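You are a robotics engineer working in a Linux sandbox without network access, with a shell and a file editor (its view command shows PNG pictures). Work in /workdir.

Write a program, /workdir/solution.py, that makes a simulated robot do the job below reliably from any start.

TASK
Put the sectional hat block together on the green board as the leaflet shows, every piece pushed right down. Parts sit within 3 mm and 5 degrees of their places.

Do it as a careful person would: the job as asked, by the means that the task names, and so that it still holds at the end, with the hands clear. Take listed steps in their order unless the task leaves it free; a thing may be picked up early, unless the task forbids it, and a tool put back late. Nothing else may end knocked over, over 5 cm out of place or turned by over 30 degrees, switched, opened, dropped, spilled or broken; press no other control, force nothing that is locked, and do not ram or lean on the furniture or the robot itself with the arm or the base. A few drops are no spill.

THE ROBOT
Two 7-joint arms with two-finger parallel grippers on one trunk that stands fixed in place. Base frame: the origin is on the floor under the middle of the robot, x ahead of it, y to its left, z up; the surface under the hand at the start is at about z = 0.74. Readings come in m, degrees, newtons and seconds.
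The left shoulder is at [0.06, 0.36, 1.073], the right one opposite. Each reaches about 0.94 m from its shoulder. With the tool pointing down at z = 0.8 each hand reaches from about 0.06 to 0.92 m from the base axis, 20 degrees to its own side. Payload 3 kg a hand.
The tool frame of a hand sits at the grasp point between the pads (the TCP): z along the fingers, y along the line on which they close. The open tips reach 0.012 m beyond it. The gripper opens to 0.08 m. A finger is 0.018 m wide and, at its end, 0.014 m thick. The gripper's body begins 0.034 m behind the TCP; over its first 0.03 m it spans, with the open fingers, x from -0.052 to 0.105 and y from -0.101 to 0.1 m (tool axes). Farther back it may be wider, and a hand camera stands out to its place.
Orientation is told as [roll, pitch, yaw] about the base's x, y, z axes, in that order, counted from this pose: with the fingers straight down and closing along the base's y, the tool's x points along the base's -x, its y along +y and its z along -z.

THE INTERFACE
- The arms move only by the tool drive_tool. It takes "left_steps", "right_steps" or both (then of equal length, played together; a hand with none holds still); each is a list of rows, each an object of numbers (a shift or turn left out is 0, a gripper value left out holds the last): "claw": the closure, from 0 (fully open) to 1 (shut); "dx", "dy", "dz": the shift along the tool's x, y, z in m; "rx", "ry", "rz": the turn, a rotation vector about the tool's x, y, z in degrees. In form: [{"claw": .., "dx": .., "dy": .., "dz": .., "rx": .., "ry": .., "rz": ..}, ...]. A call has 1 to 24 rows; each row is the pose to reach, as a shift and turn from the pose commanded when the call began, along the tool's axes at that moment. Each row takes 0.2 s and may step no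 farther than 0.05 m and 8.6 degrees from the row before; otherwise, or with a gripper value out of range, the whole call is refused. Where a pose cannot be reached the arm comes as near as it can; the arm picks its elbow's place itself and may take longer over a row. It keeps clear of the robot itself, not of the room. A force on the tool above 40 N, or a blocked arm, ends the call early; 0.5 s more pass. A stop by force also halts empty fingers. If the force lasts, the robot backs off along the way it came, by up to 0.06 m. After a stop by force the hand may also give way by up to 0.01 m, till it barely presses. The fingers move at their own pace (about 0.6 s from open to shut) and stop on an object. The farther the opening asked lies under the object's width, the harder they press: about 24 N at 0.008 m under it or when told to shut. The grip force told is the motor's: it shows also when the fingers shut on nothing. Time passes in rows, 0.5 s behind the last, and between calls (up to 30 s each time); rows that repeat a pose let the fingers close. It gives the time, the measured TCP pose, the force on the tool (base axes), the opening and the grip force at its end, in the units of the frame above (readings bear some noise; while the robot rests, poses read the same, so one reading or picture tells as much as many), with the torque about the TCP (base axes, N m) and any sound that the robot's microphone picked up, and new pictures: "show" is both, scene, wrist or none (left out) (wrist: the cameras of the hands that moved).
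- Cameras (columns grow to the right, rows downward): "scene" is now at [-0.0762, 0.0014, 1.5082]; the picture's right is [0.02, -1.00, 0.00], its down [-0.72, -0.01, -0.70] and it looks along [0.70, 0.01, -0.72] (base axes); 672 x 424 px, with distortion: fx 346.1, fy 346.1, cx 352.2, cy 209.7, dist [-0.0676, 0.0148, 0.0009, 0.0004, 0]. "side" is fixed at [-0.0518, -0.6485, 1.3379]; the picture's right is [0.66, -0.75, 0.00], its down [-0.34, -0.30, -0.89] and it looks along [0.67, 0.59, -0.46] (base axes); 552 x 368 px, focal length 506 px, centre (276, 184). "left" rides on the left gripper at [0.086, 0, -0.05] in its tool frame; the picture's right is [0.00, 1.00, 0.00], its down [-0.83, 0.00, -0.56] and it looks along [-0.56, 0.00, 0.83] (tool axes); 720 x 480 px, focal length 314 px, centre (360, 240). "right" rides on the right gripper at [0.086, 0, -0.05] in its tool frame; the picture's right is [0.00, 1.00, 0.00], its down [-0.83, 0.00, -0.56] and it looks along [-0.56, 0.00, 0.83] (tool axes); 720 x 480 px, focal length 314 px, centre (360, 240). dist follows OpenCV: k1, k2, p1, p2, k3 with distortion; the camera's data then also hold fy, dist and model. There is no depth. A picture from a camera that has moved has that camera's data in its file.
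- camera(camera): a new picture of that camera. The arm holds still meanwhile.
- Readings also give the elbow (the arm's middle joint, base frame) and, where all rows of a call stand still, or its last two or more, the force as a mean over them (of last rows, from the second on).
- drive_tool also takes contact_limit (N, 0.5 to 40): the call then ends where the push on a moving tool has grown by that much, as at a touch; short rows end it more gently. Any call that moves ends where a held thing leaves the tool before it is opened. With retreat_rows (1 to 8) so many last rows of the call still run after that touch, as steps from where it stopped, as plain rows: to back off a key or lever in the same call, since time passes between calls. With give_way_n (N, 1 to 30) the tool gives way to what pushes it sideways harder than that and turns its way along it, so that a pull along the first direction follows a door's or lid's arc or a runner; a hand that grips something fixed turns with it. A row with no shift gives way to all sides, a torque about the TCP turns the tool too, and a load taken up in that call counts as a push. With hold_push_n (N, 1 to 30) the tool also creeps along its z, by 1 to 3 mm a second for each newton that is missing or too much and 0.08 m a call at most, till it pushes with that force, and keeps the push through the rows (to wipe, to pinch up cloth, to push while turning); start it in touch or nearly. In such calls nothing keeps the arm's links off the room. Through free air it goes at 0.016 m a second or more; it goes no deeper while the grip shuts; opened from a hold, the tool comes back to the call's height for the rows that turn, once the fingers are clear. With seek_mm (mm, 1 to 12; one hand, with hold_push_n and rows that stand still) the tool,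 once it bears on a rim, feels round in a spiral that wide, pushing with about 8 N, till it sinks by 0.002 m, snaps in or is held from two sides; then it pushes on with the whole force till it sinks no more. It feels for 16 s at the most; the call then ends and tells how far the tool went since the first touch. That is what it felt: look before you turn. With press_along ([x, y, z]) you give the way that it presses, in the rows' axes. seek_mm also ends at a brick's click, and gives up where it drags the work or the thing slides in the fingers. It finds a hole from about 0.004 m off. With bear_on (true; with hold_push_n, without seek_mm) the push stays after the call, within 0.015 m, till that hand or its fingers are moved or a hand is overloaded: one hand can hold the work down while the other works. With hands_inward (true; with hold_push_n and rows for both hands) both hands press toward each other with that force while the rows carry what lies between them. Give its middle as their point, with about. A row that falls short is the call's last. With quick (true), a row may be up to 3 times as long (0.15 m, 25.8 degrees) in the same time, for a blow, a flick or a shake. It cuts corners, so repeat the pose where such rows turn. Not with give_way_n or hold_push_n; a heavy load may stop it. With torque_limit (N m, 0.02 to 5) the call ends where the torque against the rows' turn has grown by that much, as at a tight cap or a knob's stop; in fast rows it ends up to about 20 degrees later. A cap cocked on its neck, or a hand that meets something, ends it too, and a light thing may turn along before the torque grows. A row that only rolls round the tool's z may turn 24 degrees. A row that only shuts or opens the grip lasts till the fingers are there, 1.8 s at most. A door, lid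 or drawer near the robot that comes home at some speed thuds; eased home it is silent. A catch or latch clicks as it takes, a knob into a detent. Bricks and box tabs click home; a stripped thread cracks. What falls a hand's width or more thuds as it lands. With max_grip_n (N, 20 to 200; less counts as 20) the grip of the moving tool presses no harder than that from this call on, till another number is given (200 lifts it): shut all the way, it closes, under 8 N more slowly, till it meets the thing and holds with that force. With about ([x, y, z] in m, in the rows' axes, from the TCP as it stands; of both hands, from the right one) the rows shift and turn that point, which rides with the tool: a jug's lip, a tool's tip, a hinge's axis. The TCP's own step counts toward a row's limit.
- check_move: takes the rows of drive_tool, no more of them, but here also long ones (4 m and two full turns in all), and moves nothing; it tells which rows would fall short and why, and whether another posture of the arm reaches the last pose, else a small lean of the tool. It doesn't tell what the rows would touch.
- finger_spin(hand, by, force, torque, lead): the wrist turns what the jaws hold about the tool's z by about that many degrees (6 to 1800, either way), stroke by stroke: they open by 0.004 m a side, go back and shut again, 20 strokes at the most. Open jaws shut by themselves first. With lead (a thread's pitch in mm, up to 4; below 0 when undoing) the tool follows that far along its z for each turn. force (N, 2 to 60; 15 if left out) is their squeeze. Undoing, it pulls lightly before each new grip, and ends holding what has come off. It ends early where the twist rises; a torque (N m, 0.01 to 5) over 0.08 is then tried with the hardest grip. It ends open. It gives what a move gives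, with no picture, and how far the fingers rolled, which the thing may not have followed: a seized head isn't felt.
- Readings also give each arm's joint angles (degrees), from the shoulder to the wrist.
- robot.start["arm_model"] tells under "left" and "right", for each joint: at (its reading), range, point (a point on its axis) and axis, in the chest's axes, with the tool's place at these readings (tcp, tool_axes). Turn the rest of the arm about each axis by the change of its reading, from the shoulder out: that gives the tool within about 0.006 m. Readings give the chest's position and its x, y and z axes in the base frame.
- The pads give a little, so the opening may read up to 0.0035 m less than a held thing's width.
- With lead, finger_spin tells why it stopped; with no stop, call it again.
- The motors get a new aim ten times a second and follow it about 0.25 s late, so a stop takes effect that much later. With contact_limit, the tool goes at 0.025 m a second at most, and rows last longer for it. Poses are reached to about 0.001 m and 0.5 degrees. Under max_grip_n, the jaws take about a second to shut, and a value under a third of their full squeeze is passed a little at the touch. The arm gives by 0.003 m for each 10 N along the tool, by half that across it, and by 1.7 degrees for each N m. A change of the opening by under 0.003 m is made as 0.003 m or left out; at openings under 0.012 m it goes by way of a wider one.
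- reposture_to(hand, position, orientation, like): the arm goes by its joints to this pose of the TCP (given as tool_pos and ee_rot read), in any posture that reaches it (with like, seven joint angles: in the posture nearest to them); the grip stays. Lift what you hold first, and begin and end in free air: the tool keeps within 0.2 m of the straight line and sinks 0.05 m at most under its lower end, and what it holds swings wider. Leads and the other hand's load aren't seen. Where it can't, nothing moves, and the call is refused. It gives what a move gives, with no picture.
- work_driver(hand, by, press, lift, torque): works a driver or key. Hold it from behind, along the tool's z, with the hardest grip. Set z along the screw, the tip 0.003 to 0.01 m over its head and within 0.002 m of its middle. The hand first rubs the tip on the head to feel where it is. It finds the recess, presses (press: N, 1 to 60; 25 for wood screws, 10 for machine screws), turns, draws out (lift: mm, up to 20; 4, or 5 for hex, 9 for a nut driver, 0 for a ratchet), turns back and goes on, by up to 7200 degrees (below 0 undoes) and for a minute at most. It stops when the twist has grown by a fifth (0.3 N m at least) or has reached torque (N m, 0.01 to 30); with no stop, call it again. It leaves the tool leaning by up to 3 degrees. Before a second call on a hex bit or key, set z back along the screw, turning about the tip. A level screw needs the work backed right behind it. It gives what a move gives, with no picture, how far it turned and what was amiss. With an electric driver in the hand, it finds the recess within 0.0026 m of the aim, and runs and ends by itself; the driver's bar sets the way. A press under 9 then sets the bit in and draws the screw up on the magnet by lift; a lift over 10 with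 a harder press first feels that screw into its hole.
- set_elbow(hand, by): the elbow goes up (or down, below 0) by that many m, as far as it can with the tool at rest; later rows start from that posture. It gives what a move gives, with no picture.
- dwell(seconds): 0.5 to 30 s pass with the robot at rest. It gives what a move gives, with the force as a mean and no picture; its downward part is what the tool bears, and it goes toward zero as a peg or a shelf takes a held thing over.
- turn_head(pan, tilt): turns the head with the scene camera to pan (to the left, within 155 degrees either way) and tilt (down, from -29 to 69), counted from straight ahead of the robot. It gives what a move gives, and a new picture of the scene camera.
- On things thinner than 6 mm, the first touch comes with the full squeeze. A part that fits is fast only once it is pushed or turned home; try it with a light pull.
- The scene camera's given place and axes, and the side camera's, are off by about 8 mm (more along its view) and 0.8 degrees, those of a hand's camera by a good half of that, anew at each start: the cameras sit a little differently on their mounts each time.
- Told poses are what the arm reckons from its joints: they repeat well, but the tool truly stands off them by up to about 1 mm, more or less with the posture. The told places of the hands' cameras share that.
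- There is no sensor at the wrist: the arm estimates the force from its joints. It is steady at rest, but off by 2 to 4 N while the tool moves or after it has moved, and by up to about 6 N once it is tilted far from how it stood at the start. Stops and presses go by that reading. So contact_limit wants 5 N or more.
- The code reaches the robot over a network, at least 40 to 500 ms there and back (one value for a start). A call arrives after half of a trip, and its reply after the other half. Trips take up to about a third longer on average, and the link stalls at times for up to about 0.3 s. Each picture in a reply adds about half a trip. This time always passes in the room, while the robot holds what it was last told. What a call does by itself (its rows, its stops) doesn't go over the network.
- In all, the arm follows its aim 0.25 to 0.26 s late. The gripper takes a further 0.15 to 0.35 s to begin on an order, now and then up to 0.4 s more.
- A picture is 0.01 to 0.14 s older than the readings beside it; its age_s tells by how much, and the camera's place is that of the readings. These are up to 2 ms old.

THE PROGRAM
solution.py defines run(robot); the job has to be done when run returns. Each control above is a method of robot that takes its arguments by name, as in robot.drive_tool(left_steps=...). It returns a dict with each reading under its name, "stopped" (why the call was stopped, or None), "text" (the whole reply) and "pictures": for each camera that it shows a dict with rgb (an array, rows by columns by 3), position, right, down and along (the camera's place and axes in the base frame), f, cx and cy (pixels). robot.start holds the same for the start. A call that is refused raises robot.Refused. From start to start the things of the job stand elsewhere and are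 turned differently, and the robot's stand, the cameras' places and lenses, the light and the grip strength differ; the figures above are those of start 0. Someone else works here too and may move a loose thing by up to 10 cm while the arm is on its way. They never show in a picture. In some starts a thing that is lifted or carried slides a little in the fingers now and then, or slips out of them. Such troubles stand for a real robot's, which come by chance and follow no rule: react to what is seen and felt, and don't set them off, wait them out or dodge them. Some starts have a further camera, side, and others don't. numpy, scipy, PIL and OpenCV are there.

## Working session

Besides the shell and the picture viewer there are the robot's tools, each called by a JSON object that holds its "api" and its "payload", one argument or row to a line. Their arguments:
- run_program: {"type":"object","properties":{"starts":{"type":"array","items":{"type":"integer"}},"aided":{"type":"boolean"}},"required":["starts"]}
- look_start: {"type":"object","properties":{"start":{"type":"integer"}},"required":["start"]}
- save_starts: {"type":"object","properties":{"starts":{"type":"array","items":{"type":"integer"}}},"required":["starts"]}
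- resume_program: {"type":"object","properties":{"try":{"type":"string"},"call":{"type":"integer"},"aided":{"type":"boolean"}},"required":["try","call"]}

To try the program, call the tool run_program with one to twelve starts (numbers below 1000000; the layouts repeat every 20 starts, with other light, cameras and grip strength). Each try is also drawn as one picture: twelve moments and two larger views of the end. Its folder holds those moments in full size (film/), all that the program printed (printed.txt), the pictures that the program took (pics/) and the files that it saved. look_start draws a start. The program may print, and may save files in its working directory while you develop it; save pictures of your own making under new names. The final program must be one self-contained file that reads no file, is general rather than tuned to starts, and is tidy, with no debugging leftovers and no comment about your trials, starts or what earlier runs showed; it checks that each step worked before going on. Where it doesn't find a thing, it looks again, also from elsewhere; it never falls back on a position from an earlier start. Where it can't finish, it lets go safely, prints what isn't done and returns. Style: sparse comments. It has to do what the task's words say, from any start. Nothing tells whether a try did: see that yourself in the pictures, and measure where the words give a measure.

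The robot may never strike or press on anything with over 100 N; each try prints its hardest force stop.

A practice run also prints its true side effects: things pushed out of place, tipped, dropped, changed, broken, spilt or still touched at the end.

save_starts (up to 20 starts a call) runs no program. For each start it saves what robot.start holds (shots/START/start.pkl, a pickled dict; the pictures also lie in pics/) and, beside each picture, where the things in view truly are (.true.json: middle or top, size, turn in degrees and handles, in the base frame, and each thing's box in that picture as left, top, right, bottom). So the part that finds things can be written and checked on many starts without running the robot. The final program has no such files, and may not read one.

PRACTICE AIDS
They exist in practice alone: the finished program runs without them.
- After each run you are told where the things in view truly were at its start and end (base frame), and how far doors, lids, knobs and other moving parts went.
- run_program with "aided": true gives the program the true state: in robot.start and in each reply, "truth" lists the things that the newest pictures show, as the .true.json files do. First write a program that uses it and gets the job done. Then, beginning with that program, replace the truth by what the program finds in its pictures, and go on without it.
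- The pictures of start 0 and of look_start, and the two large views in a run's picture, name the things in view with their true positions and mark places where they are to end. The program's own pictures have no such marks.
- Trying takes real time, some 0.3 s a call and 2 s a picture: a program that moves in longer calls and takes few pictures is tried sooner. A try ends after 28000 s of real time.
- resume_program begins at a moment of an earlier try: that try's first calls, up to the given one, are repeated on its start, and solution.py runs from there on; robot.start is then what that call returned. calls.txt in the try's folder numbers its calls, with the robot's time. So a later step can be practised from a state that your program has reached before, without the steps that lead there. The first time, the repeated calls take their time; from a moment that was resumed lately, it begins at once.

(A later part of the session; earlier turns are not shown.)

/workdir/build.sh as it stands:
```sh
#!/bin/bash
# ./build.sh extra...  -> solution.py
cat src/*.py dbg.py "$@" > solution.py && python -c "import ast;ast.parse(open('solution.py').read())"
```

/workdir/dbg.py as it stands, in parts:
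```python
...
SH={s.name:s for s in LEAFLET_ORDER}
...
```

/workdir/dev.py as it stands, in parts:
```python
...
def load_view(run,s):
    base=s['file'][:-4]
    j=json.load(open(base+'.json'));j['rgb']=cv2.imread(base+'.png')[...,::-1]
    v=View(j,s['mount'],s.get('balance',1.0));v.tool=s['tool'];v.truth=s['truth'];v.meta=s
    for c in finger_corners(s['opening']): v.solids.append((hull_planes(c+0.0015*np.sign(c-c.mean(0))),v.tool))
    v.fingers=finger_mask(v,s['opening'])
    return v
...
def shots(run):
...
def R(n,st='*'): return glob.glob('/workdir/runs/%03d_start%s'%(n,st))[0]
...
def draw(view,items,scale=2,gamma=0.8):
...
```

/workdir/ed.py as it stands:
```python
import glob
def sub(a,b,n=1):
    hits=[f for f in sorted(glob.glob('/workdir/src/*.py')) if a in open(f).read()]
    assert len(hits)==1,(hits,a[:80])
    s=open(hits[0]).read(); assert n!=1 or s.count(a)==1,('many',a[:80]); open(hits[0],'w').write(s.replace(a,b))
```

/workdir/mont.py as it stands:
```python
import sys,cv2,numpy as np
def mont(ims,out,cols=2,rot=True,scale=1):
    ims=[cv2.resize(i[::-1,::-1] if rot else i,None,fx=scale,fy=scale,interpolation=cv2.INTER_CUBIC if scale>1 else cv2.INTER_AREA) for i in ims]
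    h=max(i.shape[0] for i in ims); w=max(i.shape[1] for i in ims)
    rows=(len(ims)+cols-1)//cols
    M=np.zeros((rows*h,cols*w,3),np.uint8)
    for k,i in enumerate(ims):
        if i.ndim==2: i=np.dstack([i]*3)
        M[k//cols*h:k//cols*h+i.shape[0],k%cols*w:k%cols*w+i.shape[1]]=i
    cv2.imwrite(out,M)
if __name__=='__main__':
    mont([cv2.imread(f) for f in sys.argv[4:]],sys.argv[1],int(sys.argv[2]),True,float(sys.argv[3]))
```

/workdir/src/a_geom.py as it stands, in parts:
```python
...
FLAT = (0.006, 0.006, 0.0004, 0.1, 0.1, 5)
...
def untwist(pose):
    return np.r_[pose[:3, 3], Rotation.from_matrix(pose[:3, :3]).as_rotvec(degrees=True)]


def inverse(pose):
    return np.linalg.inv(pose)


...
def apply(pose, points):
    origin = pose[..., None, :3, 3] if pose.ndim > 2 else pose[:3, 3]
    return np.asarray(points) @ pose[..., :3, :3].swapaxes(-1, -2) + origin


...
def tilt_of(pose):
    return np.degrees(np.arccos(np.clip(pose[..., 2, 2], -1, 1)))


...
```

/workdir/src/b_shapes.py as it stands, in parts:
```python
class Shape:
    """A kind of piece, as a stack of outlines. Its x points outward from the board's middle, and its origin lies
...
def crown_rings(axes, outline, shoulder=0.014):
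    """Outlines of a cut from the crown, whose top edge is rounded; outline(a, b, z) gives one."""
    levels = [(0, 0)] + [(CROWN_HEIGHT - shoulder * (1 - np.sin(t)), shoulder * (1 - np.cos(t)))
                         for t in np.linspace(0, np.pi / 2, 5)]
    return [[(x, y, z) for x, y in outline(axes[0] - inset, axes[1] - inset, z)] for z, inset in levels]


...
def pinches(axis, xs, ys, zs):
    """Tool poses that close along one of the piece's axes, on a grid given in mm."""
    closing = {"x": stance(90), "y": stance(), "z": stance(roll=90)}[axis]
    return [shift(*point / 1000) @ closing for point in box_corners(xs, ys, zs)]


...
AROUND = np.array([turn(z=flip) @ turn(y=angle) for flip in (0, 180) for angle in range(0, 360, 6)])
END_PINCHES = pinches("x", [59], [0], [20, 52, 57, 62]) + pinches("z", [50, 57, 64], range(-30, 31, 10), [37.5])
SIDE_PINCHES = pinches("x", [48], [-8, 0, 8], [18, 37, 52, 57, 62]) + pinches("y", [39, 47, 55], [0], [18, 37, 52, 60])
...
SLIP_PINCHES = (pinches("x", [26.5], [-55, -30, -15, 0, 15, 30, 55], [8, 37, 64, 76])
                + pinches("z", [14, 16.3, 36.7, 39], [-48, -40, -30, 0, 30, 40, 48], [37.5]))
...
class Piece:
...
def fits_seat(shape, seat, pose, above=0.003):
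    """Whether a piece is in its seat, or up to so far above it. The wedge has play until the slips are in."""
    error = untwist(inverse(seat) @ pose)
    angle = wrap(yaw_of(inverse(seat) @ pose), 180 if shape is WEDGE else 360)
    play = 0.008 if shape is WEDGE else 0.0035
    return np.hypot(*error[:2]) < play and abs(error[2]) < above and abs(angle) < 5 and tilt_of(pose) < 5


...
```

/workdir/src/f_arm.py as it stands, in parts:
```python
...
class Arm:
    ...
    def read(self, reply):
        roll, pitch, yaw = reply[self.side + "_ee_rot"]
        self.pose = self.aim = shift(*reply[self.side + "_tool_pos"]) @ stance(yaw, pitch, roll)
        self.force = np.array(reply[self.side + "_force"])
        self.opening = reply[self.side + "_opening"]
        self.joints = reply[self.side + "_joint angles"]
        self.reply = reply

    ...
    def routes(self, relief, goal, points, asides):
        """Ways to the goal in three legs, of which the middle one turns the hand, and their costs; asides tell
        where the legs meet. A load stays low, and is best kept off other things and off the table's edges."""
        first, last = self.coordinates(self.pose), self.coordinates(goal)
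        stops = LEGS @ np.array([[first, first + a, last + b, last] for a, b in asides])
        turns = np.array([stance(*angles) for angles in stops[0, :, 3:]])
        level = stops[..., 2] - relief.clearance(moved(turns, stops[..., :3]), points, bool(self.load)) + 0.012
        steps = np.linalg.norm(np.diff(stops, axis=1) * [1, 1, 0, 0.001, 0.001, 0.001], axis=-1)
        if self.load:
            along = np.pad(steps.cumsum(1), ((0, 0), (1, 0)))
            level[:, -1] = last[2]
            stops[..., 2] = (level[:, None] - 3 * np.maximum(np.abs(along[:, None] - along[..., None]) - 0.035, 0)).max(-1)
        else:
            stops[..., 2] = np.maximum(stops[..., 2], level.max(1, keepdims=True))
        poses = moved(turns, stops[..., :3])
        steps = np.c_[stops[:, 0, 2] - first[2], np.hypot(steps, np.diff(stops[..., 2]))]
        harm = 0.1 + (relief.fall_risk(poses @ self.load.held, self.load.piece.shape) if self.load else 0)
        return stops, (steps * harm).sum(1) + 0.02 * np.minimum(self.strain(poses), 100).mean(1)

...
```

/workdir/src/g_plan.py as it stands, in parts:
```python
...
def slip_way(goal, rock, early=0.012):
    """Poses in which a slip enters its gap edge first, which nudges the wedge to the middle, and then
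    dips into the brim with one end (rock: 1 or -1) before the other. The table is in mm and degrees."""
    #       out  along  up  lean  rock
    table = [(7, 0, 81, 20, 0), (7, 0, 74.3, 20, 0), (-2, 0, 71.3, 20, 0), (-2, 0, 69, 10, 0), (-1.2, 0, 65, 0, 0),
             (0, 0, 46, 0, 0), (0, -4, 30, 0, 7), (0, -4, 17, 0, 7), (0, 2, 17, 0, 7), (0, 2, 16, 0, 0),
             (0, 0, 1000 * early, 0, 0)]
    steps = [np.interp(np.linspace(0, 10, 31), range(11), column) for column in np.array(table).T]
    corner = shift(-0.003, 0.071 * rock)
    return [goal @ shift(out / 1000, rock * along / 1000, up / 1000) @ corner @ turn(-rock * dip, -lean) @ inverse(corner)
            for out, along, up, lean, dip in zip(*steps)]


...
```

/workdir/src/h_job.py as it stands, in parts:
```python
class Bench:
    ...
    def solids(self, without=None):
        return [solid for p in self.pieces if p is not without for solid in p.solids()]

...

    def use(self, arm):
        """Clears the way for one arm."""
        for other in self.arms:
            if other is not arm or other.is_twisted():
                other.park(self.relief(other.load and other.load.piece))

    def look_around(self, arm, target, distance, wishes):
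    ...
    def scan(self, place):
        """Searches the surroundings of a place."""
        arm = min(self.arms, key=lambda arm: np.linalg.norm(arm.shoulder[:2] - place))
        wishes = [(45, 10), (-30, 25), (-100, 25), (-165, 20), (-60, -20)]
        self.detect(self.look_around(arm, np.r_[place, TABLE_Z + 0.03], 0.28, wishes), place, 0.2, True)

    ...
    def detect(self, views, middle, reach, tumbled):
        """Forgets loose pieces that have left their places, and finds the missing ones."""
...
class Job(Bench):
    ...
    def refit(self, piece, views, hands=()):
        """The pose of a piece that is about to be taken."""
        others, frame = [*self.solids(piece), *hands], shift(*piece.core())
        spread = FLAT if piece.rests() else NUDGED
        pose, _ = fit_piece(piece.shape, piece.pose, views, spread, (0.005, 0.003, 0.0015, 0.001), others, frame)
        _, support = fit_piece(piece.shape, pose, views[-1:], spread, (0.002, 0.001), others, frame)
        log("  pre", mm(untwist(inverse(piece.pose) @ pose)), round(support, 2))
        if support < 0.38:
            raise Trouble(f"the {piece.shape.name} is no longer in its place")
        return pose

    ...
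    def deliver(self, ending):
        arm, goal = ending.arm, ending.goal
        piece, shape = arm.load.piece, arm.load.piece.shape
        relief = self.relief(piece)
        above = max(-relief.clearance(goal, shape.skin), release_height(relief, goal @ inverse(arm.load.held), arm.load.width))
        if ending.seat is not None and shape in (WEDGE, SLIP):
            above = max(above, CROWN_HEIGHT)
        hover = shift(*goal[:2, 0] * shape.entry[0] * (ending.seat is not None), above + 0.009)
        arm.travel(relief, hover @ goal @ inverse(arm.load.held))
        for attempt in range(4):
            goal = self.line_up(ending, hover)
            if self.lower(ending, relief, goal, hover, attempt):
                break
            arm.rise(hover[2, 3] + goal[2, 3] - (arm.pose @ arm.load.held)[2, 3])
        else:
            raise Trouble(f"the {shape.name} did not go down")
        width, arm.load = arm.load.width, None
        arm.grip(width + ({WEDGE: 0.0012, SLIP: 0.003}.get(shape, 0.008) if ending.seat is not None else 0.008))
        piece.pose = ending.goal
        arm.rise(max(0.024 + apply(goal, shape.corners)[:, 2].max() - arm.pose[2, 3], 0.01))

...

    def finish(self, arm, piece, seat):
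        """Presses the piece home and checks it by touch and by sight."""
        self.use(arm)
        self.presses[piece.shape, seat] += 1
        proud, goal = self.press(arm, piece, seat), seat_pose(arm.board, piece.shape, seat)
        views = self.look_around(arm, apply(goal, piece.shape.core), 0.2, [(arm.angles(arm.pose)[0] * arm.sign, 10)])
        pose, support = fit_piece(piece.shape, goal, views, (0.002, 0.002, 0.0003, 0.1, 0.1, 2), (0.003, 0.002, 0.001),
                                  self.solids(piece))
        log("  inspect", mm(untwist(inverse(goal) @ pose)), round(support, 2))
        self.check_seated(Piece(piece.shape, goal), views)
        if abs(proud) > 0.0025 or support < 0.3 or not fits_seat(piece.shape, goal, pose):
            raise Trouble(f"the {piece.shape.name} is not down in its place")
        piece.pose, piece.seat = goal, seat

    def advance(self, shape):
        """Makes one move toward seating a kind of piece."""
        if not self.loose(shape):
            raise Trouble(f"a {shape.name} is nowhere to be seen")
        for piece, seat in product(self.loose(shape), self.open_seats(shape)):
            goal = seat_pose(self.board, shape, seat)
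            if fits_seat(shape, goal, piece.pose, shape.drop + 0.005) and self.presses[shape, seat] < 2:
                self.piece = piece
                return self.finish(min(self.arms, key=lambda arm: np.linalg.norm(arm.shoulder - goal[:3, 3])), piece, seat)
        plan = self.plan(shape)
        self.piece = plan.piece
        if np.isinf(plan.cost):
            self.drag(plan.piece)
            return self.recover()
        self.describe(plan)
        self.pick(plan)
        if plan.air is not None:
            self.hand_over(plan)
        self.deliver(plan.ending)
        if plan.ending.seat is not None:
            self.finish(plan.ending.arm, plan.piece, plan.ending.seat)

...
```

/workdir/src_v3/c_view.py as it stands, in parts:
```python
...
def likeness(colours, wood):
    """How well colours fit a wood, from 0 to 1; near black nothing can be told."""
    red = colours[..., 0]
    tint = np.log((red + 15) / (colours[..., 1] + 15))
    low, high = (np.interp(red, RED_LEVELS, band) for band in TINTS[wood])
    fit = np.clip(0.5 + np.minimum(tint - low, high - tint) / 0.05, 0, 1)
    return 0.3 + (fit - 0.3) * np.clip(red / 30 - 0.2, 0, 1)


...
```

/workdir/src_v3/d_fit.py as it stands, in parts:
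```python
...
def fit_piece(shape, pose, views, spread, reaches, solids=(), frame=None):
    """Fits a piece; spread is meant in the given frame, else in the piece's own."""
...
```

View /workdir/tmp/m.png

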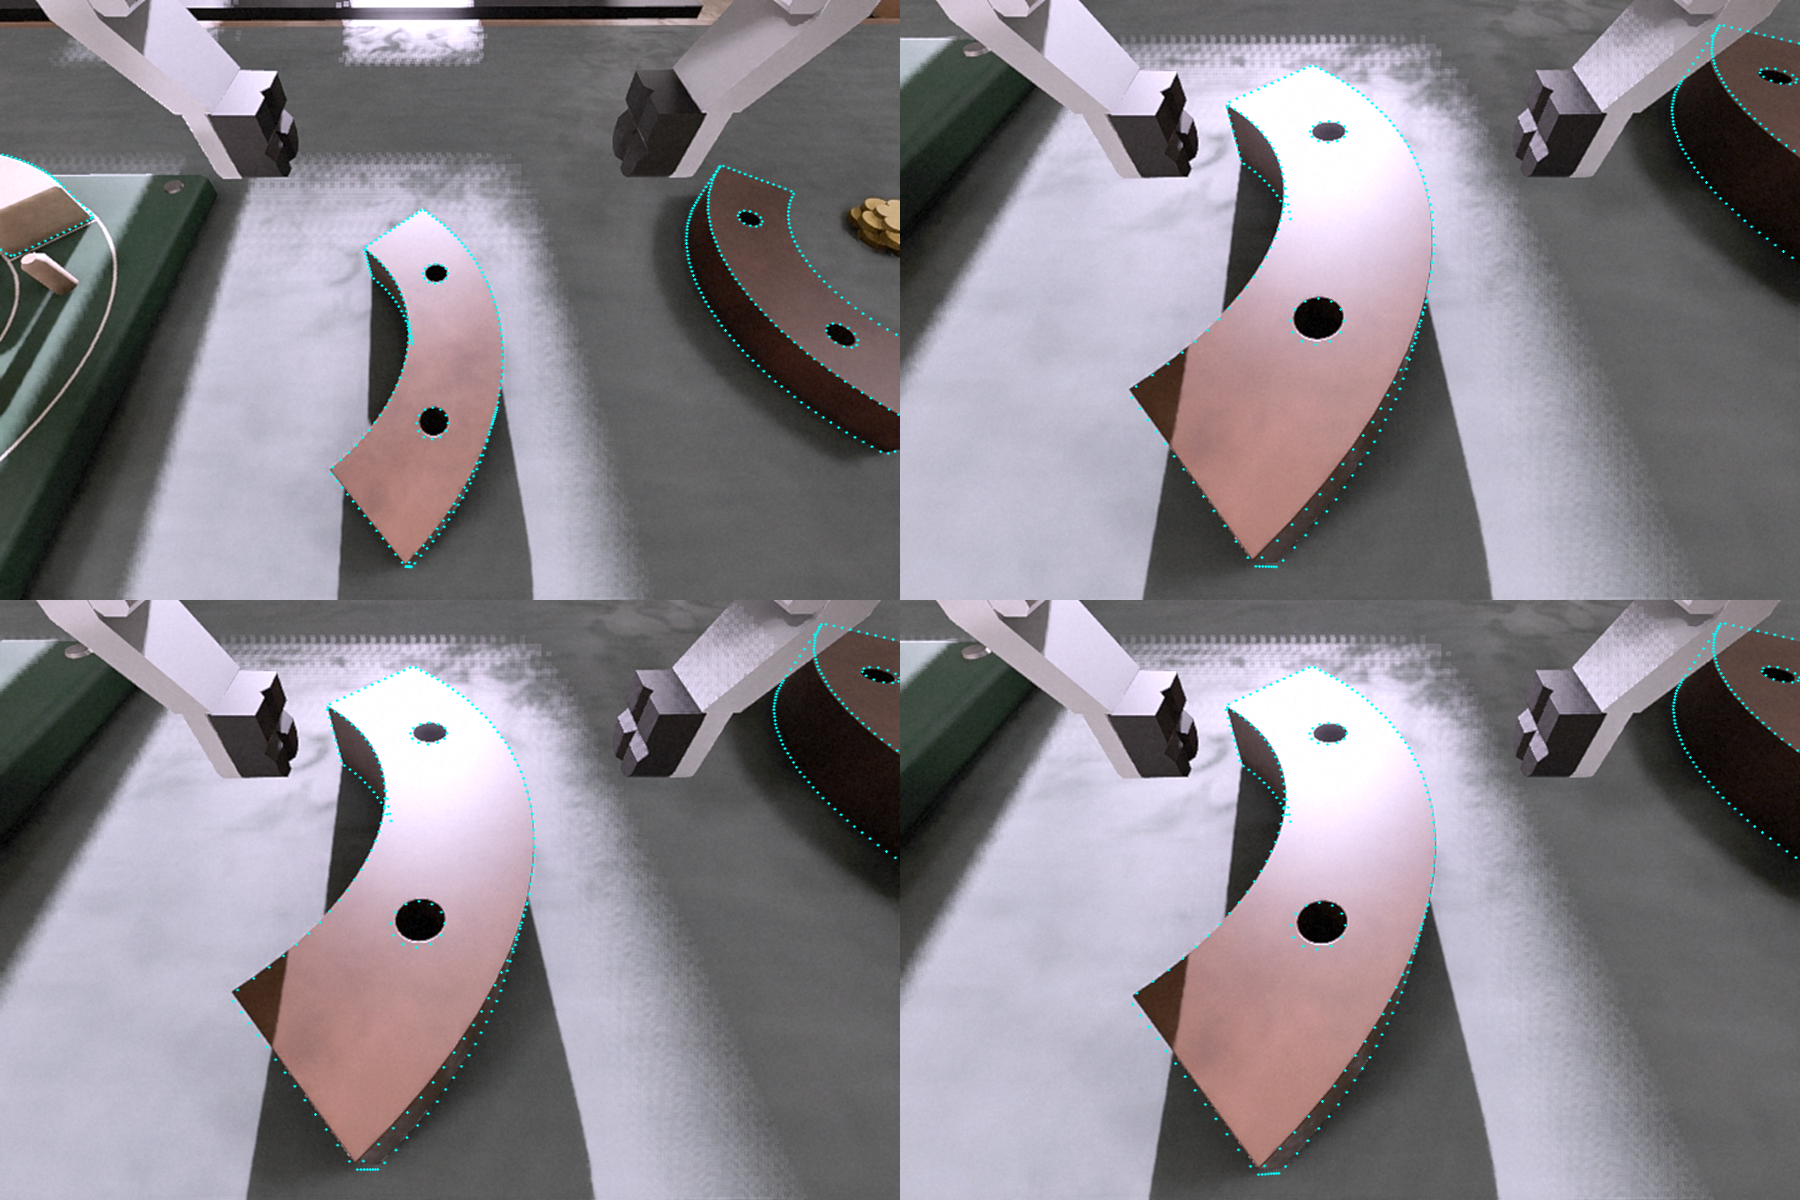

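```bash
cd /workdir; grep -E "^\[(10[3-5]|12[1-3]|14[01])\]" runs/025_start14/log.txt | cut -c1-150;  sed -n '/^\[42[0-9]\] ==/,/^\[439\]/p' runs/025_start6/log.txt | cut -c1-200; cat > t22.py <<'E'
exec(open('dev.py').read())
import sys
S=shots(R(int(sys.argv[1]),sys.argv[2]));ims=[]
for c in sys.argv[3:]:
    s=[s for s in S if s['call']==int(c)][0];v=load_view(0,s)
    nxt=[q for q in S if q['call']>=int(c) and q['load']][0]
    for it in ([],[(SH[nxt['load'][0]],v.tool@nxt['load'][1])]): ims.append(draw(v,it,1.6)[:,330:830])
cv2.imwrite('tmp/m.png',np.hstack(ims)[::-1,::-1])
E
python t22.py 25 6 433 439
```

```text
[103]   pre [-0.0, 0.5, -0.0, -0.0, -0.0, 0.1] 0.58
[105]   pre [-0.2, 0.7, -0.1, -0.0, -0.0, 0.0] 0.36
[105] TROUBLE the short brim piece is no longer in its place
[121]   pre [-0.1, 0.6, 0.0, -0.0, -0.0, 0.0] 0.58
[123]   pre [-0.0, 0.8, -0.1, -0.0, -0.0, 0.0] 0.37
[123] TROUBLE the short brim piece is no longer in its place
[141]   pre [0.3, 0.8, -0.1, -0.0, -0.0, 0.1] 0.38
[424] == sizing slip seat -90 right cost 3.6 G [0, 0, 76] ax 0 tool [-6, 0, 0] skew 0  from (561.8 -358.6 744.8) yaw -95.7 tilt 0.0 0.0
[428]   pre [0.0, 1.0, -0.0, -0.0, -0.0, 0.1] 0.7
[430]   pre [0.2, 1.2, -0.1, -0.0, 0.0, 0.1] 0.72
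[435]   shut [-0.3, 0.4, -0.2, 0.1, -0.8, -0.1] 0.39 0.0052
[439]   held [-0.2, -0.0, 0.2, -0.3, 0.1, -0.0] 0.31 [-1.8, 0.1, 2.5, -1.2, -1.5, 0.1] 0.5 SLIDTraceback (most recent call last):
  File "/workdir/t22.py", line 5, in <module>
    s=[s for s in S if s['call']==int(c)][0];v=load_view(0,s)
      ~~~~~~~~~~~~~~~~~~~~~~~~~~~~~~~~~~~^^^
IndexError: list index out of range
```

```bash
cd /workdir; python t22.py 25 6 435 439
```

```text
(no output)
```

View /workdir/tmp/m.png

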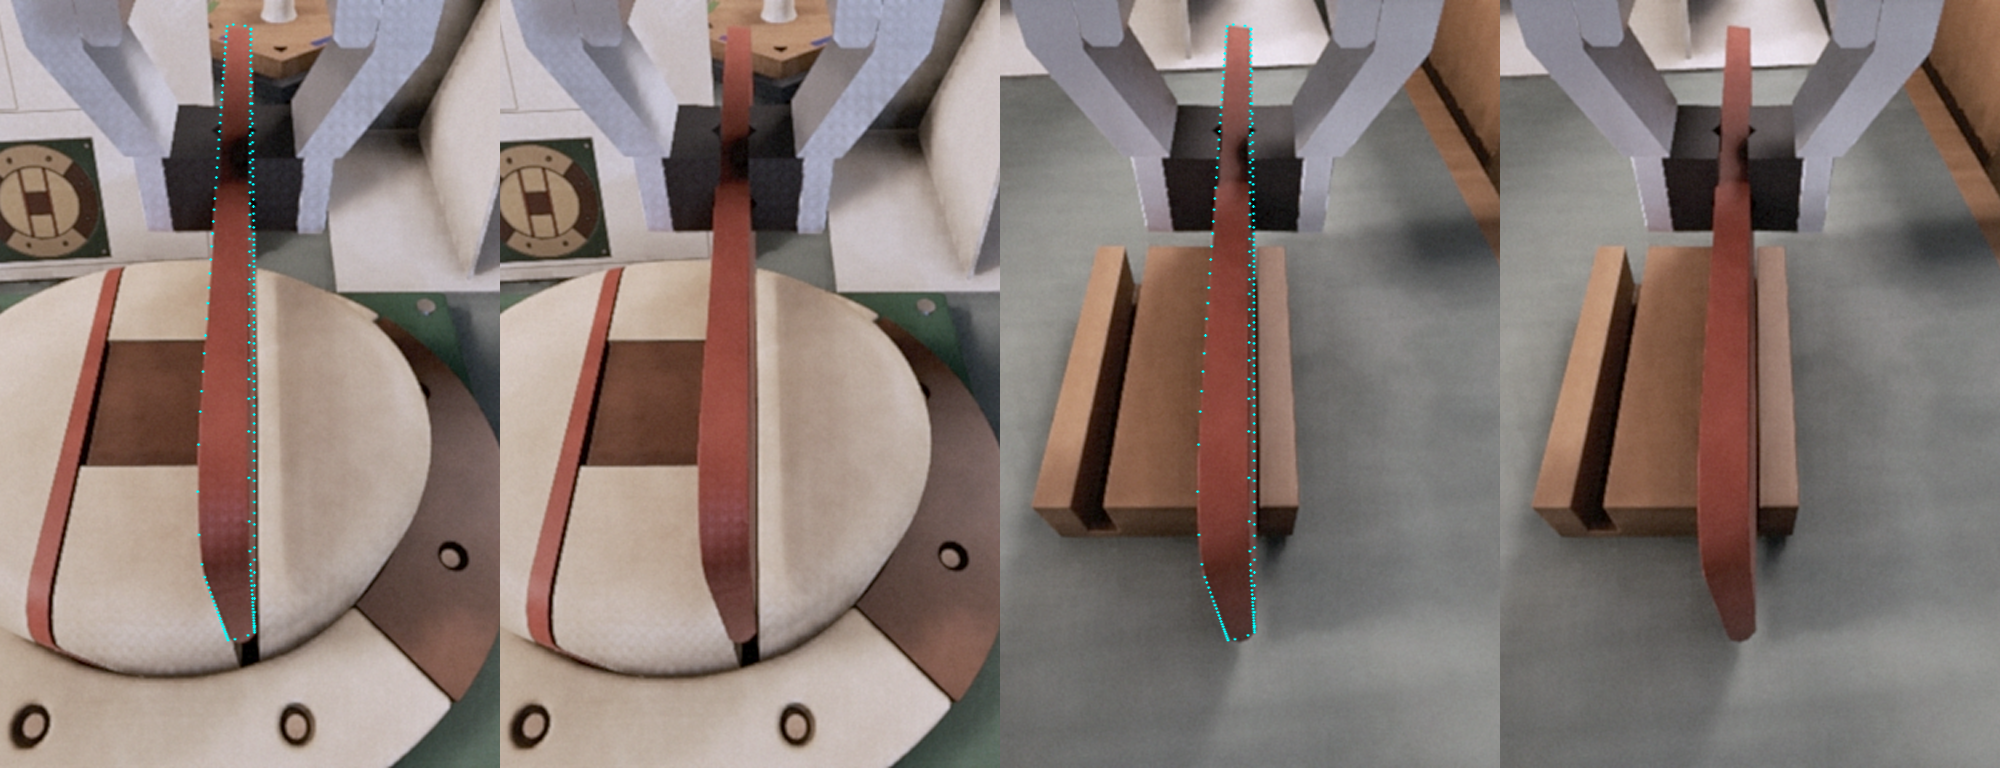

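```bash
cd /workdir; cat > t23.py <<'E'
exec(open('dev.py').read())
D=[]
for run in (23,25):
  for d in sorted(glob.glob('runs/%03d_start*'%run)):
    S=shots(d)
    for k,s in enumerate(S):
        if s['tag']=='take':
            v=load_view(0,s)
            near=[(np.linalg.norm(apply(b,SH[a].core)-v.tool[:3,3]),a,b) for a,b,c in s['pieces']]
            _,a,b=min(near,key=lambda n:n[0])
            if tilt_of(b)<3: D.append((a,b,v,[load_view(0,q) for q in S[k-2:k]],[sol for a2,b2,c in s['pieces'] if b2 is not b for sol in Piece(SH[a2],b2).solids()]))
def test(name,sh,wide=True):
    out=[]
    for a,b,v,pre,sol in D:
        if a!=name: continue
        p,s1=fit_piece(sh,b,[v],(0.0007,0.003,0.0007,0.7,0.5,3),(.003,.002,.001,.001),sol,v.tool)
        q,s2=fit_piece(sh,p,[v],(0.004,0.0005,0.004,1,4,1),(.005,.003,.002,.001),sol,v.tool)
        _,s0=fit_piece(sh,b,pre,FLAT,(.003,.002,.001),sol)
        e=untwist(inverse(v.tool)@q@inverse(p)@v.tool)
        out.append([s0,s1,s2,e[0]*1e3,e[2]*1e3,e[4]])
    out=np.array(out);return len(out),out.mean(0).round(2).tolist(),out[:,3:].std(0).round(2).tolist()
if __name__=='__main__' and len(sys.argv if 'sys' in dir() else [1])==1:
  for name in SH: print(name,test(name,SH[name]))
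  for t,ax,shd in ((.0056,.0735,.014),(.0053,.0735,.014),(.005,.0735,.014),(.0054,.074,.014),(.0054,.073,.014),(.0054,.0735,.012)):
    def so(a,b,_): return [(x, side*b*np.sqrt(1-(x/a)**2)) for x,side in ((.0265-t/2,-1),(.0265+t/2,-1),(.0265+t/2,1),(.0265-t/2,1))]
    print(t,ax,shd,test('sizing slip',Shape('sizing slip',crown_rings((.088,ax),so,shd),'red',(90,-90),SLIP_PINCHES[:2],.014)))
E
python t23.py
```

```text
long brim piece (21, [0.78, 0.7, 0.7, -0.05, 0.04, 0.0], [0.08, 0.03, 0.06])
short brim piece (20, [0.7, 0.63, 0.63, -0.05, 0.02, 0.01], [0.14, 0.07, 0.03])
crown end piece (19, [0.79, 0.73, 0.73, -0.01, 0.05, 0.02], [0.01, 0.02, 0.03])
crown side piece (24, [0.85, 0.81, 0.83, 0.01, -0.02, -0.0], [0.18, 0.12, 0.12])
crown wedge (9, [0.73, 0.69, 0.68, -0.15, 0.47, 0.13], [0.17, 1.08, 0.06])
sizing slip (14, [0.75, 0.7, 0.72, 0.05, 0.1, -0.33], [0.55, 0.48, 0.41])
0.0056 0.0735 0.014 (14, [0.68, 0.65, 0.67, 0.88, -1.3, 0.21], [0.81, 0.67, 0.72])
0.0053 0.0735 0.014 (14, [0.56, 0.53, 0.63, 1.63, -2.41, 1.02], [1.37, 1.18, 0.45])
0.005 0.0735 0.014 (14, [0.44, 0.44, 0.57, 1.91, -4.03, 1.74], [2.04, 1.1, 1.2])
0.0054 0.074 0.014 (14, [0.6, 0.58, 0.65, 1.16, -2.07, 0.68], [1.18, 1.12, 0.61])
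0.0054 0.073 0.014 (14, [0.6, 0.57, 0.64, 1.51, -1.93, 0.84], [1.18, 0.91, 0.56])
0.0054 0.0735 0.012 (14, [0.6, 0.57, 0.65, 1.43, -2.04, 0.61], [1.21, 1.15, 0.62])
```

```bash
cd /workdir; cat > /tmp/e4.py <<'E'
exec(open('/workdir/ed.py').read())
sub("points, bool(self.load)) + 0.012","points, bool(self.load)) + 0.02")
sub("above + 0.009)","above + 0.018)")
sub('''near black nothing can be told."""''','''near black and in glare nothing can be told."""''')
sub("return 0.3 + (fit - 0.3) * np.clip(red / 30 - 0.2, 0, 1)","return 0.3 + (fit - 0.3) * np.clip(np.minimum(red - 6, 250 - colours[..., 1]) / 30, 0, 1)")
sub("        if support < 0.38:","        if support < 0.27:")
sub("(0, -4, 30, 0, 7), (0, -4, 17, 0, 7), (0, 2, 17, 0, 7), (0, 2, 16, 0, 0),\n             (0, 0, 1000 * early, 0, 0)]","(0, -4, 30, 0, 7), (0, -4, 16, 0, 7), (0, 5, 16, 0, 7), (0, 3, 15, 0, 0),\n             (0, 2, 1000 * early, 0, 0)]")
sub("if abs(proud) > 0.0025 or support < 0.3 or not fits_seat(piece.shape, goal, pose):","seen = support > 0.3 and fits_seat(piece.shape, goal, pose) or self.presses[piece.shape, seat] == 2\n        if abs(proud) > 0.0025 or not seen:")
sub('pinches("z", [50, 57, 64], range(-30, 31, 10), [37.5])','pinches("z", [40, 48, 56, 64], range(-40, 41, 10), [37.5])')
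E
python /tmp/e4.py; python t19.py 1 end
```

```text
== crown end piece seat 90 left cost 44.0 G [-19, 30, 37] ax 2 tool [-169, 19, 0] skew 0 AIR (397.3 22.8 828.1) yaw -72.8 tilt -0.0 45.0 from (477.8 -249.2 768.9) yaw 106.1 tilt 8.2 89.6
end (0, 90, 0) HS44 HS45 HS44 HS44 HS44 HS45 HS44 HS44 HS46 HS45 t1.6
== crown end piece seat 90 left cost 43.9 G [-3, -30, 37] ax 2 tool [-171, 48, 0] skew 0 AIR (395.1 18.1 828.1) yaw 143.5 tilt -17.7 -35.2 from (546.7 -175.7 769.0) yaw -80.7 tilt -0.0 -90.0
end (0, -90, 0) HS44 HS45 HS44 X HS44 HS44 HS44 HS44 HS45 HS44 t1.4
```

```bash
cd /workdir; cat > /tmp/e5.py <<'E'
exec(open('/workdir/ed.py').read())
sub("seen = support > 0.3 and fits_seat(piece.shape, goal, pose) or self.presses[piece.shape, seat] == 2\n        if abs(proud) > 0.0025 or not seen:","if abs(proud) > 0.0025 or not (seen or support > 0.3 and fits_seat(piece.shape, goal, pose)):")
sub("def finish(self, arm, piece, seat):","def finish(self, arm, piece, seat, seen=False):")
sub('''                return self.finish(min(self.arms, key=lambda arm: np.linalg.norm(arm.shoulder - goal[:3, 3])), piece, seat)''','''                return self.finish(self.nearest_arm(goal[:2, 3]), piece, seat, fits_seat(shape, goal, piece.pose))''')
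sub('''        arm = min(self.arms, key=lambda arm: np.linalg.norm(arm.shoulder[:2] - place))
        wishes''','''        wishes''')
sub("self.detect(self.look_around(arm, np.r_[place,","self.detect(self.look_around(self.nearest_arm(place), np.r_[place,")
sub('''    def use(self, arm):''','''    def nearest_arm(self, place):
        return min(self.arms, key=lambda arm: np.linalg.norm(arm.shoulder[:2] - place))

    def use(self, arm):''')
E
python /tmp/e5.py; ./build.sh aid.py inject.py
```

```text
(no output)
```

{"api": "run_program", "payload": {
  "starts": [0,1,3,7,8,18],
  "aided": true
}}

```text
start 0: the program ran to its end; ended at 949 s after 523 calls; force stops 0; side effects: none; picture: runs/026_start0/film.png
truly, at the start (base frame, m): long brim piece middle [0.616, 0.214, 0.752], turned -2.0 degrees; short brim piece middle [0.69, 0.3, 0.752], turned 90.0 degrees; crown end piece middle [0.602, -0.195, 0.777], turned -95.0 degrees; crown side piece middle [0.723, -0.164, 0.777], turned -88.0 degrees; sizing slip middle [0.64, -0.362, 0.782], turned -90.0 degrees; long brim piece middle [0.69, 0.38, 0.752], turned 0.0 degrees; short brim piece middle [0.713, 0.47, 0.752], turned 95.0 degrees; crown end piece middle [0.628, -0.292, 0.777], turned -81.0 degrees; crown side piece middle [0.769, -0.34, 0.777], turned -111.0 degrees; sizing slip middle [0.64, -0.398, 0.782], turned -90.0 degrees; crown wedge middle [0.656, -0.471, 0.777], turned 7.0 degrees; slip holder middle [0.64, -0.38, 0.751], turned -90.0 degrees; leaflet middle [0.938, 0.209, 0.873], turned -89.0 degrees
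truly, at the end (base frame, m): long brim piece middle [0.606, 0.02, 0.77], turned 90.0 degrees; short brim piece middle [0.692, -0.077, 0.77], turned -90.0 degrees; crown end piece middle [0.693, -0.039, 0.795], turned -90.0 degrees; crown side piece middle [0.645, 0.021, 0.795], turned 90.0 degrees; sizing slip middle [0.691, 0.047, 0.795], turned 90.0 degrees; long brim piece middle [0.778, 0.02, 0.77], turned -90.0 degrees; short brim piece middle [0.693, 0.117, 0.77], turned 90.0 degrees; crown end piece middle [0.692, 0.079, 0.795], turned 90.0 degrees; crown side piece middle [0.739, 0.021, 0.795], turned -90.0 degrees; sizing slip middle [0.69, -0.006, 0.795], turned -90.0 degrees; crown wedge middle [0.693, 0.02, 0.795], turned -90.0 degrees; yellow felt flower middle [0.605, 0.58, 0.746], turned -67.0 degrees; slip holder middle [0.64, -0.38, 0.751], turned -90.0 degrees; red felt flower middle [0.605, 0.665, 0.746], turned -90.0 degrees; blue felt flower middle [0.69, 0.58, 0.746], turned -21.0 degrees

start 1: the program ran to its end; ended at 2114 s after 844 calls; force stops 0; side effects: hb long0 is still touched; picture: runs/026_start1/film.png
truly, at the start (base frame, m): long brim piece middle [0.59, 0.17, 0.752], turned 0.0 degrees; short brim piece middle [0.59, 0.25, 0.752], turned 90.0 degrees; crown end piece middle [0.543, -0.234, 0.777], turned -88.0 degrees; crown side piece middle [0.66, -0.253, 0.777], turned 83.0 degrees; sizing slip middle [0.521, -0.413, 0.782], turned -87.0 degrees; long brim piece middle [0.574, 0.333, 0.752], turned 1.0 degrees; short brim piece middle [0.621, 0.436, 0.752], turned 86.0 degrees; crown end piece middle [0.52, -0.329, 0.777], turned -104.0 degrees; crown side piece middle [0.62, -0.514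, 0.777], turned 73.0 degrees; sizing slip middle [0.522, -0.449, 0.782], turned -87.0 degrees; crown wedge middle [0.655, -0.348, 0.777], turned -108.0 degrees; slip holder middle [0.522, -0.43, 0.751], turned -87.0 degrees; leaflet middle [0.832, 0.18, 0.873], turned -89.0 degrees
truly, at the end (base frame, m): long brim piece middle [0.673, -0.029, 0.808], turned -89.0 degrees; short brim piece middle [0.59, 0.25, 0.752], turned 90.0 degrees; crown end piece middle [0.543, -0.234, 0.777], turned -88.0 degrees; crown side piece middle [0.66, -0.253, 0.777], turned 83.0 degrees; sizing slip middle [0.521, -0.413, 0.782], turned -87.0 degrees; long brim piece middle [0.675, 0.112, 0.77], turned -104.0 degrees; short brim piece middle [0.621, 0.436, 0.752], turned 86.0 degrees; crown end piece middle [0.52, -0.329, 0.777], turned -104.0 degrees; crown side piece middle [0.62, -0.514, 0.777], turned 73.0 degrees; sizing slip middle [0.522, -0.449, 0.782], turned -87.0 degrees; crown wedge middle [0.655, -0.348, 0.777], turned -108.0 degrees; leaflet middle [0.832, 0.18, 0.873], turned -89.0 degrees; slip holder middle [0.522, -0.43, 0.751], turned -87.0 degrees; grooved post middle [0.995, 0.105, 0.816], turned 0.0 degrees; post holder middle [0.995, 0.195, 0.755], turned 90.0 degrees; leaflet middle [0.826, -0.32, 0.873], turned 90.0 degrees

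start 3: the program ran to its end; ended at 1644 s after 736 calls; force stops 0; side effects: none; picture: runs/026_start3/film.png
truly, at the start (base frame, m): long brim piece middle [0.69, 0.22, 0.752], turned 0.0 degrees; short brim piece middle [0.69, 0.3, 0.752], turned 90.0 degrees; crown end piece middle [0.6, -0.159, 0.777], turned 129.0 degrees; crown side piece middle [0.75, -0.198, 0.777], turned -85.0 degrees; sizing slip middle [0.52, -0.385, 0.782], turned -67.0 degrees; long brim piece middle [0.69, 0.38, 0.752], turned 0.0 degrees; short brim piece middle [0.673, 0.469, 0.752], turned 94.0 degrees; crown end piece middle [0.621, -0.289, 0.777], turned -80.0 degrees; crown side piece middle [0.755, -0.279, 0.777], turned 30.0 degrees; sizing slip middle [0.534, -0.418, 0.782], turned -67.0 degrees; crown wedge middle [0.766, -0.42, 0.777], turned 93.0 degrees; slip holder middle [0.527, -0.401, 0.751], turned -67.0 degrees; leaflet middle [0.925, 0.208, 0.873], turned -85.0 degrees
truly, at the end (base frame, m): long brim piece middle [0.607, 0.02, 0.77], turned 90.0 degrees; short brim piece middle [0.692, 0.117, 0.77], turned 90.0 degrees; crown end piece middle [0.692, -0.039, 0.795], turned -89.0 degrees; crown side piece middle [0.739, 0.02, 0.795], turned -90.0 degrees; sizing slip middle [0.52, -0.385, 0.782], turned -67.0 degrees; long brim piece middle [0.777, 0.02, 0.77], turned -90.0 degrees; short brim piece middle [0.692, -0.077, 0.77], turned -90.0 degrees; crown end piece middle [0.692, 0.079, 0.795], turned 89.0 degrees; crown side piece middle [0.633, 0.019, 0.81], turned 92.0 degrees; sizing slip middle [0.534, -0.418, 0.782], turned -67.0 degrees; crown wedge middle [0.766, -0.42, 0.777], turned 93.0 degrees; yellow felt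 flower middle [0.605, 0.58, 0.746], turned -67.0 degrees; blue felt flower middle [0.69, 0.58, 0.746], turned -21.0 degrees; gilt press button middle [0.77, 0.555, 0.747], turned -90.0 degrees; gilt press button middle [0.77, 0.605, 0.747], turned -90.0 degrees; red felt flower middle [0.605, 0.665, 0.746], turned -90.0 degrees
truly, parts that move: iron heat dial turns from 0 (shut) to 270 (open) degrees: 0 at the start, 0 to 0 on the way, 0 at the end

start 7: the program ran to its end; ended at 1417 s after 695 calls; force stops 0; side effects: none; picture: runs/026_start7/film.png
truly, at the start (base frame, m): long brim piece middle [0.678, 0.215, 0.752], turned -2.0 degrees; short brim piece middle [0.69, 0.3, 0.752], turned 90.0 degrees; crown end piece middle [0.554, -0.147, 0.777], turned 64.0 degrees; crown side piece middle [0.736, -0.164, 0.777], turned -96.0 degrees; sizing slip middle [0.591, -0.374, 0.782], turned -61.0 degrees; long brim piece middle [0.69, 0.38, 0.752], turned 0.0 degrees; short brim piece middle [0.646, 0.481, 0.752], turned 105.0 degrees; crown end piece middle [0.66, -0.261, 0.777], turned -93.0 degrees; crown side piece middle [0.746, -0.395, 0.777], turned 11.0 degrees; sizing slip middle [0.608, -0.405, 0.782], turned -61.0 degrees; crown wedge middle [0.783, -0.242, 0.777], turned -90.0 degrees; slip holder middle [0.599, -0.39, 0.751], turned -61.0 degrees; leaflet middle [0.926, -0.27, 0.873], turned 90.0 degrees; leaflet middle [0.933, 0.189, 0.873], turned -86.0 degrees
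truly, at the end (base frame, m): long brim piece middle [0.606, 0.02, 0.77], turned 90.0 degrees; short brim piece middle [0.692, -0.078, 0.77], turned -90.0 degrees; crown end piece middle [0.692, -0.04, 0.795], turned -90.0 degrees; crown side piece middle [0.739, 0.02, 0.795], turned -90.0 degrees; sizing slip middle [0.69, -0.007, 0.795], turned -91.0 degrees; long brim piece middle [0.777, 0.02, 0.77], turned -90.0 degrees; short brim piece middle [0.692, 0.117, 0.77], turned 90.0 degrees; crown end piece middle [0.692, 0.079, 0.795], turned 90.0 degrees; crown side piece middle [0.645, 0.02, 0.795], turned 90.0 degrees; sizing slip middle [0.691, 0.046, 0.795], turned 90.0 degrees; crown wedge middle [0.692, 0.02, 0.795], turned -90.0 degrees; slip holder middle [0.599, -0.389, 0.751], turned -61.0 degrees; yellow felt flower middle [0.605, 0.58, 0.746], turned -67.0 degrees; red felt flower middle [0.605, 0.665, 0.746], turned -90.0 degrees; blue felt flower middle [0.69, 0.58, 0.746], turned -21.0 degrees

start 8: the program crashed; ended at 791 s after 416 calls; force stops 0; side effects: none; picture: runs/026_start8/film.png
truly, at the start (base frame, m): long brim piece middle [0.577, 0.219, 0.752], turned 1.0 degrees; short brim piece middle [0.59, 0.3, 0.752], turned 90.0 degrees; crown end piece middle [0.557, -0.186, 0.777], turned 116.0 degrees; crown side piece middle [0.68, -0.204, 0.777], turned -101.0 degrees; sizing slip middle [0.486, -0.388, 0.782], turned -90.0 degrees; long brim piece middle [0.572, 0.394, 0.752], turned 2.0 degrees; short brim piece middle [0.49, 0.489, 0.752], turned 83.0 degrees; crown end piece middle [0.558, -0.289, 0.777], turned -89.0 degrees; crown side piece middle [0.63, -0.39, 0.777], turned -142.0 degrees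; sizing slip middle [0.486, -0.424, 0.782], turned -90.0 degrees; crown wedge middle [0.68, -0.301, 0.777], turned -96.0 degrees; slip holder middle [0.486, -0.406, 0.751], turned -90.0 degrees; leaflet middle [0.848, 0.184, 0.873], turned -90.0 degrees; leaflet middle [0.826, -0.27, 0.873], turned 90.0 degrees
truly, at the end (base frame, m): long brim piece middle [0.506, 0.02, 0.77], turned 90.0 degrees; short brim piece middle [0.592, 0.117, 0.77], turned 90.0 degrees; crown end piece middle [0.592, -0.039, 0.795], turned -90.0 degrees; crown side piece middle [0.681, -0.242, 0.777], turned -45.0 degrees; sizing slip middle [0.486, -0.388, 0.782], turned -90.0 degrees; long brim piece middle [0.677, 0.02, 0.77], turned -90.0 degrees; short brim piece middle [0.592, -0.077, 0.77], turned -91.0 degrees; crown end piece middle [0.591, 0.079, 0.795], turned 90.0 degrees; crown side piece middle [0.37, -0.137, 0.777], turned -25.0 degrees; sizing slip middle [0.486, -0.424, 0.782], turned -90.0 degrees; crown wedge middle [0.68, -0.301, 0.777], turned -96.0 degrees; slip holder middle [0.486, -0.406, 0.751], turned -90.0 degrees; yellow felt flower middle [0.505, 0.58, 0.746], turned -67.0 degrees; blue felt flower middle [0.59, 0.58, 0.746], turned -21.0 degrees; red felt flower middle [0.505, 0.665, 0.746], turned -90.0 degrees; gilt press button middle [0.67, 0.555, 0.747], turned -90.0 degrees
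Traceback (most recent call last):
  File "solution.py", line 1673, in run
    JOB.append(Job(Proxy(robot)));JOB[0].build()
                                  ~~~~~~~~~~~~^^
  File "solution.py", line 1596, in build
    self.advance(shape)
    ~~~~~~~~~~~~^^^^^^^
  File "solution.py", line 1561, in advance
    self.pick(plan)
    ~~~~~~~~~^^^^^^
  File "solution.py", line 1326, in pick
    self.use(arm)
    ~~~~~~~~^^^^^
  File "solution.py", line 1234, in use
    other.park(self.relief(other.load and other.load.piece))
    ~~~~~~~~~~^^^^^^^^^^^^^^^^^^^^^^^^^^^^^^^^^^^^^^^^^^^^^^
  File "solution.py", line 874, in park
    self.read(self.robot.reposture_to(hand=self.side, position=self.rest[:3, 3].tolist(), orientation=[0, 0, 0],
              ~~~~~~~~~~~~~~~~~~~~~~~^^^^^^^^^^^^^^^^^^^^^^^^^^^^^^^^^^^^^^^^^^^^^^^^^^^^^^^^^^^^^^^^^^^^^^^^^^^
  File "solution.py", line 1621, in f
    CALLS[0]+=1;s.last=getattr(s.r,name)(**kw)
                       ~~~~~~~~~~~~~~~~~^^^^^^
Refused: it found no way there; nothing moved

start 18: the program ran to its end; ended at 1127 s after 590 calls; force stops 0; side effects: none; picture: runs/026_start18/film.png
truly, at the start (base frame, m): long brim piece middle [0.612, 0.213, 0.752], turned -1.0 degrees; short brim piece middle [0.64, 0.3, 0.752], turned 90.0 degrees; crown end piece middle [0.567, -0.187, 0.777], turned -77.0 degrees; crown side piece middle [0.704, -0.228, 0.777], turned -68.0 degrees; sizing slip middle [0.527, -0.394, 0.782], turned -62.0 degrees; long brim piece middle [0.568, 0.397, 0.752], turned 1.0 degrees; short brim piece middle [0.602, 0.485, 0.752], turned 90.0 degrees; crown end piece middle [0.578, -0.296, 0.777], turned -85.0 degrees; crown side piece middle [0.716, -0.331, 0.777], turned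 -177.0 degrees; sizing slip middle [0.544, -0.426, 0.782], turned -62.0 degrees; crown wedge middle [0.714, -0.442, 0.777], turned -118.0 degrees; slip holder middle [0.536, -0.41, 0.751], turned -62.0 degrees; leaflet middle [0.887, 0.214, 0.873], turned -87.0 degrees; leaflet middle [0.876, -0.27, 0.873], turned 90.0 degrees
truly, at the end (base frame, m): long brim piece middle [0.556, 0.02, 0.77], turned 90.0 degrees; short brim piece middle [0.642, 0.117, 0.77], turned 90.0 degrees; crown end piece middle [0.643, -0.039, 0.795], turned -90.0 degrees; crown side piece middle [0.689, 0.021, 0.795], turned -90.0 degrees; sizing slip middle [0.644, 0.047, 0.795], turned 90.0 degrees; long brim piece middle [0.728, 0.02, 0.77], turned -90.0 degrees; short brim piece middle [0.642, -0.077, 0.77], turned -91.0 degrees; crown end piece middle [0.642, 0.08, 0.795], turned 90.0 degrees; crown side piece middle [0.595, 0.021, 0.795], turned 90.0 degrees; sizing slip middle [0.64, -0.006, 0.795], turned -90.0 degrees; crown wedge middle [0.643, 0.021, 0.795], turned 90.0 degrees; slip holder middle [0.536, -0.41, 0.751], turned -62.0 degrees; yellow felt flower middle [0.555, 0.58, 0.746], turned -67.0 degrees; red felt flower middle [0.555, 0.665, 0.746], turned -90.0 degrees; blue felt flower middle [0.64, 0.58, 0.746], turned -21.0 degrees; pink felt flower middle [0.64, 0.665, 0.746], turned -44.0 degrees
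truly, parts that move: iron heat dial turns from 0 (shut) to 270 (open) degrees: 0 at the start, 0 to 0 on the way, 0 at the end
```

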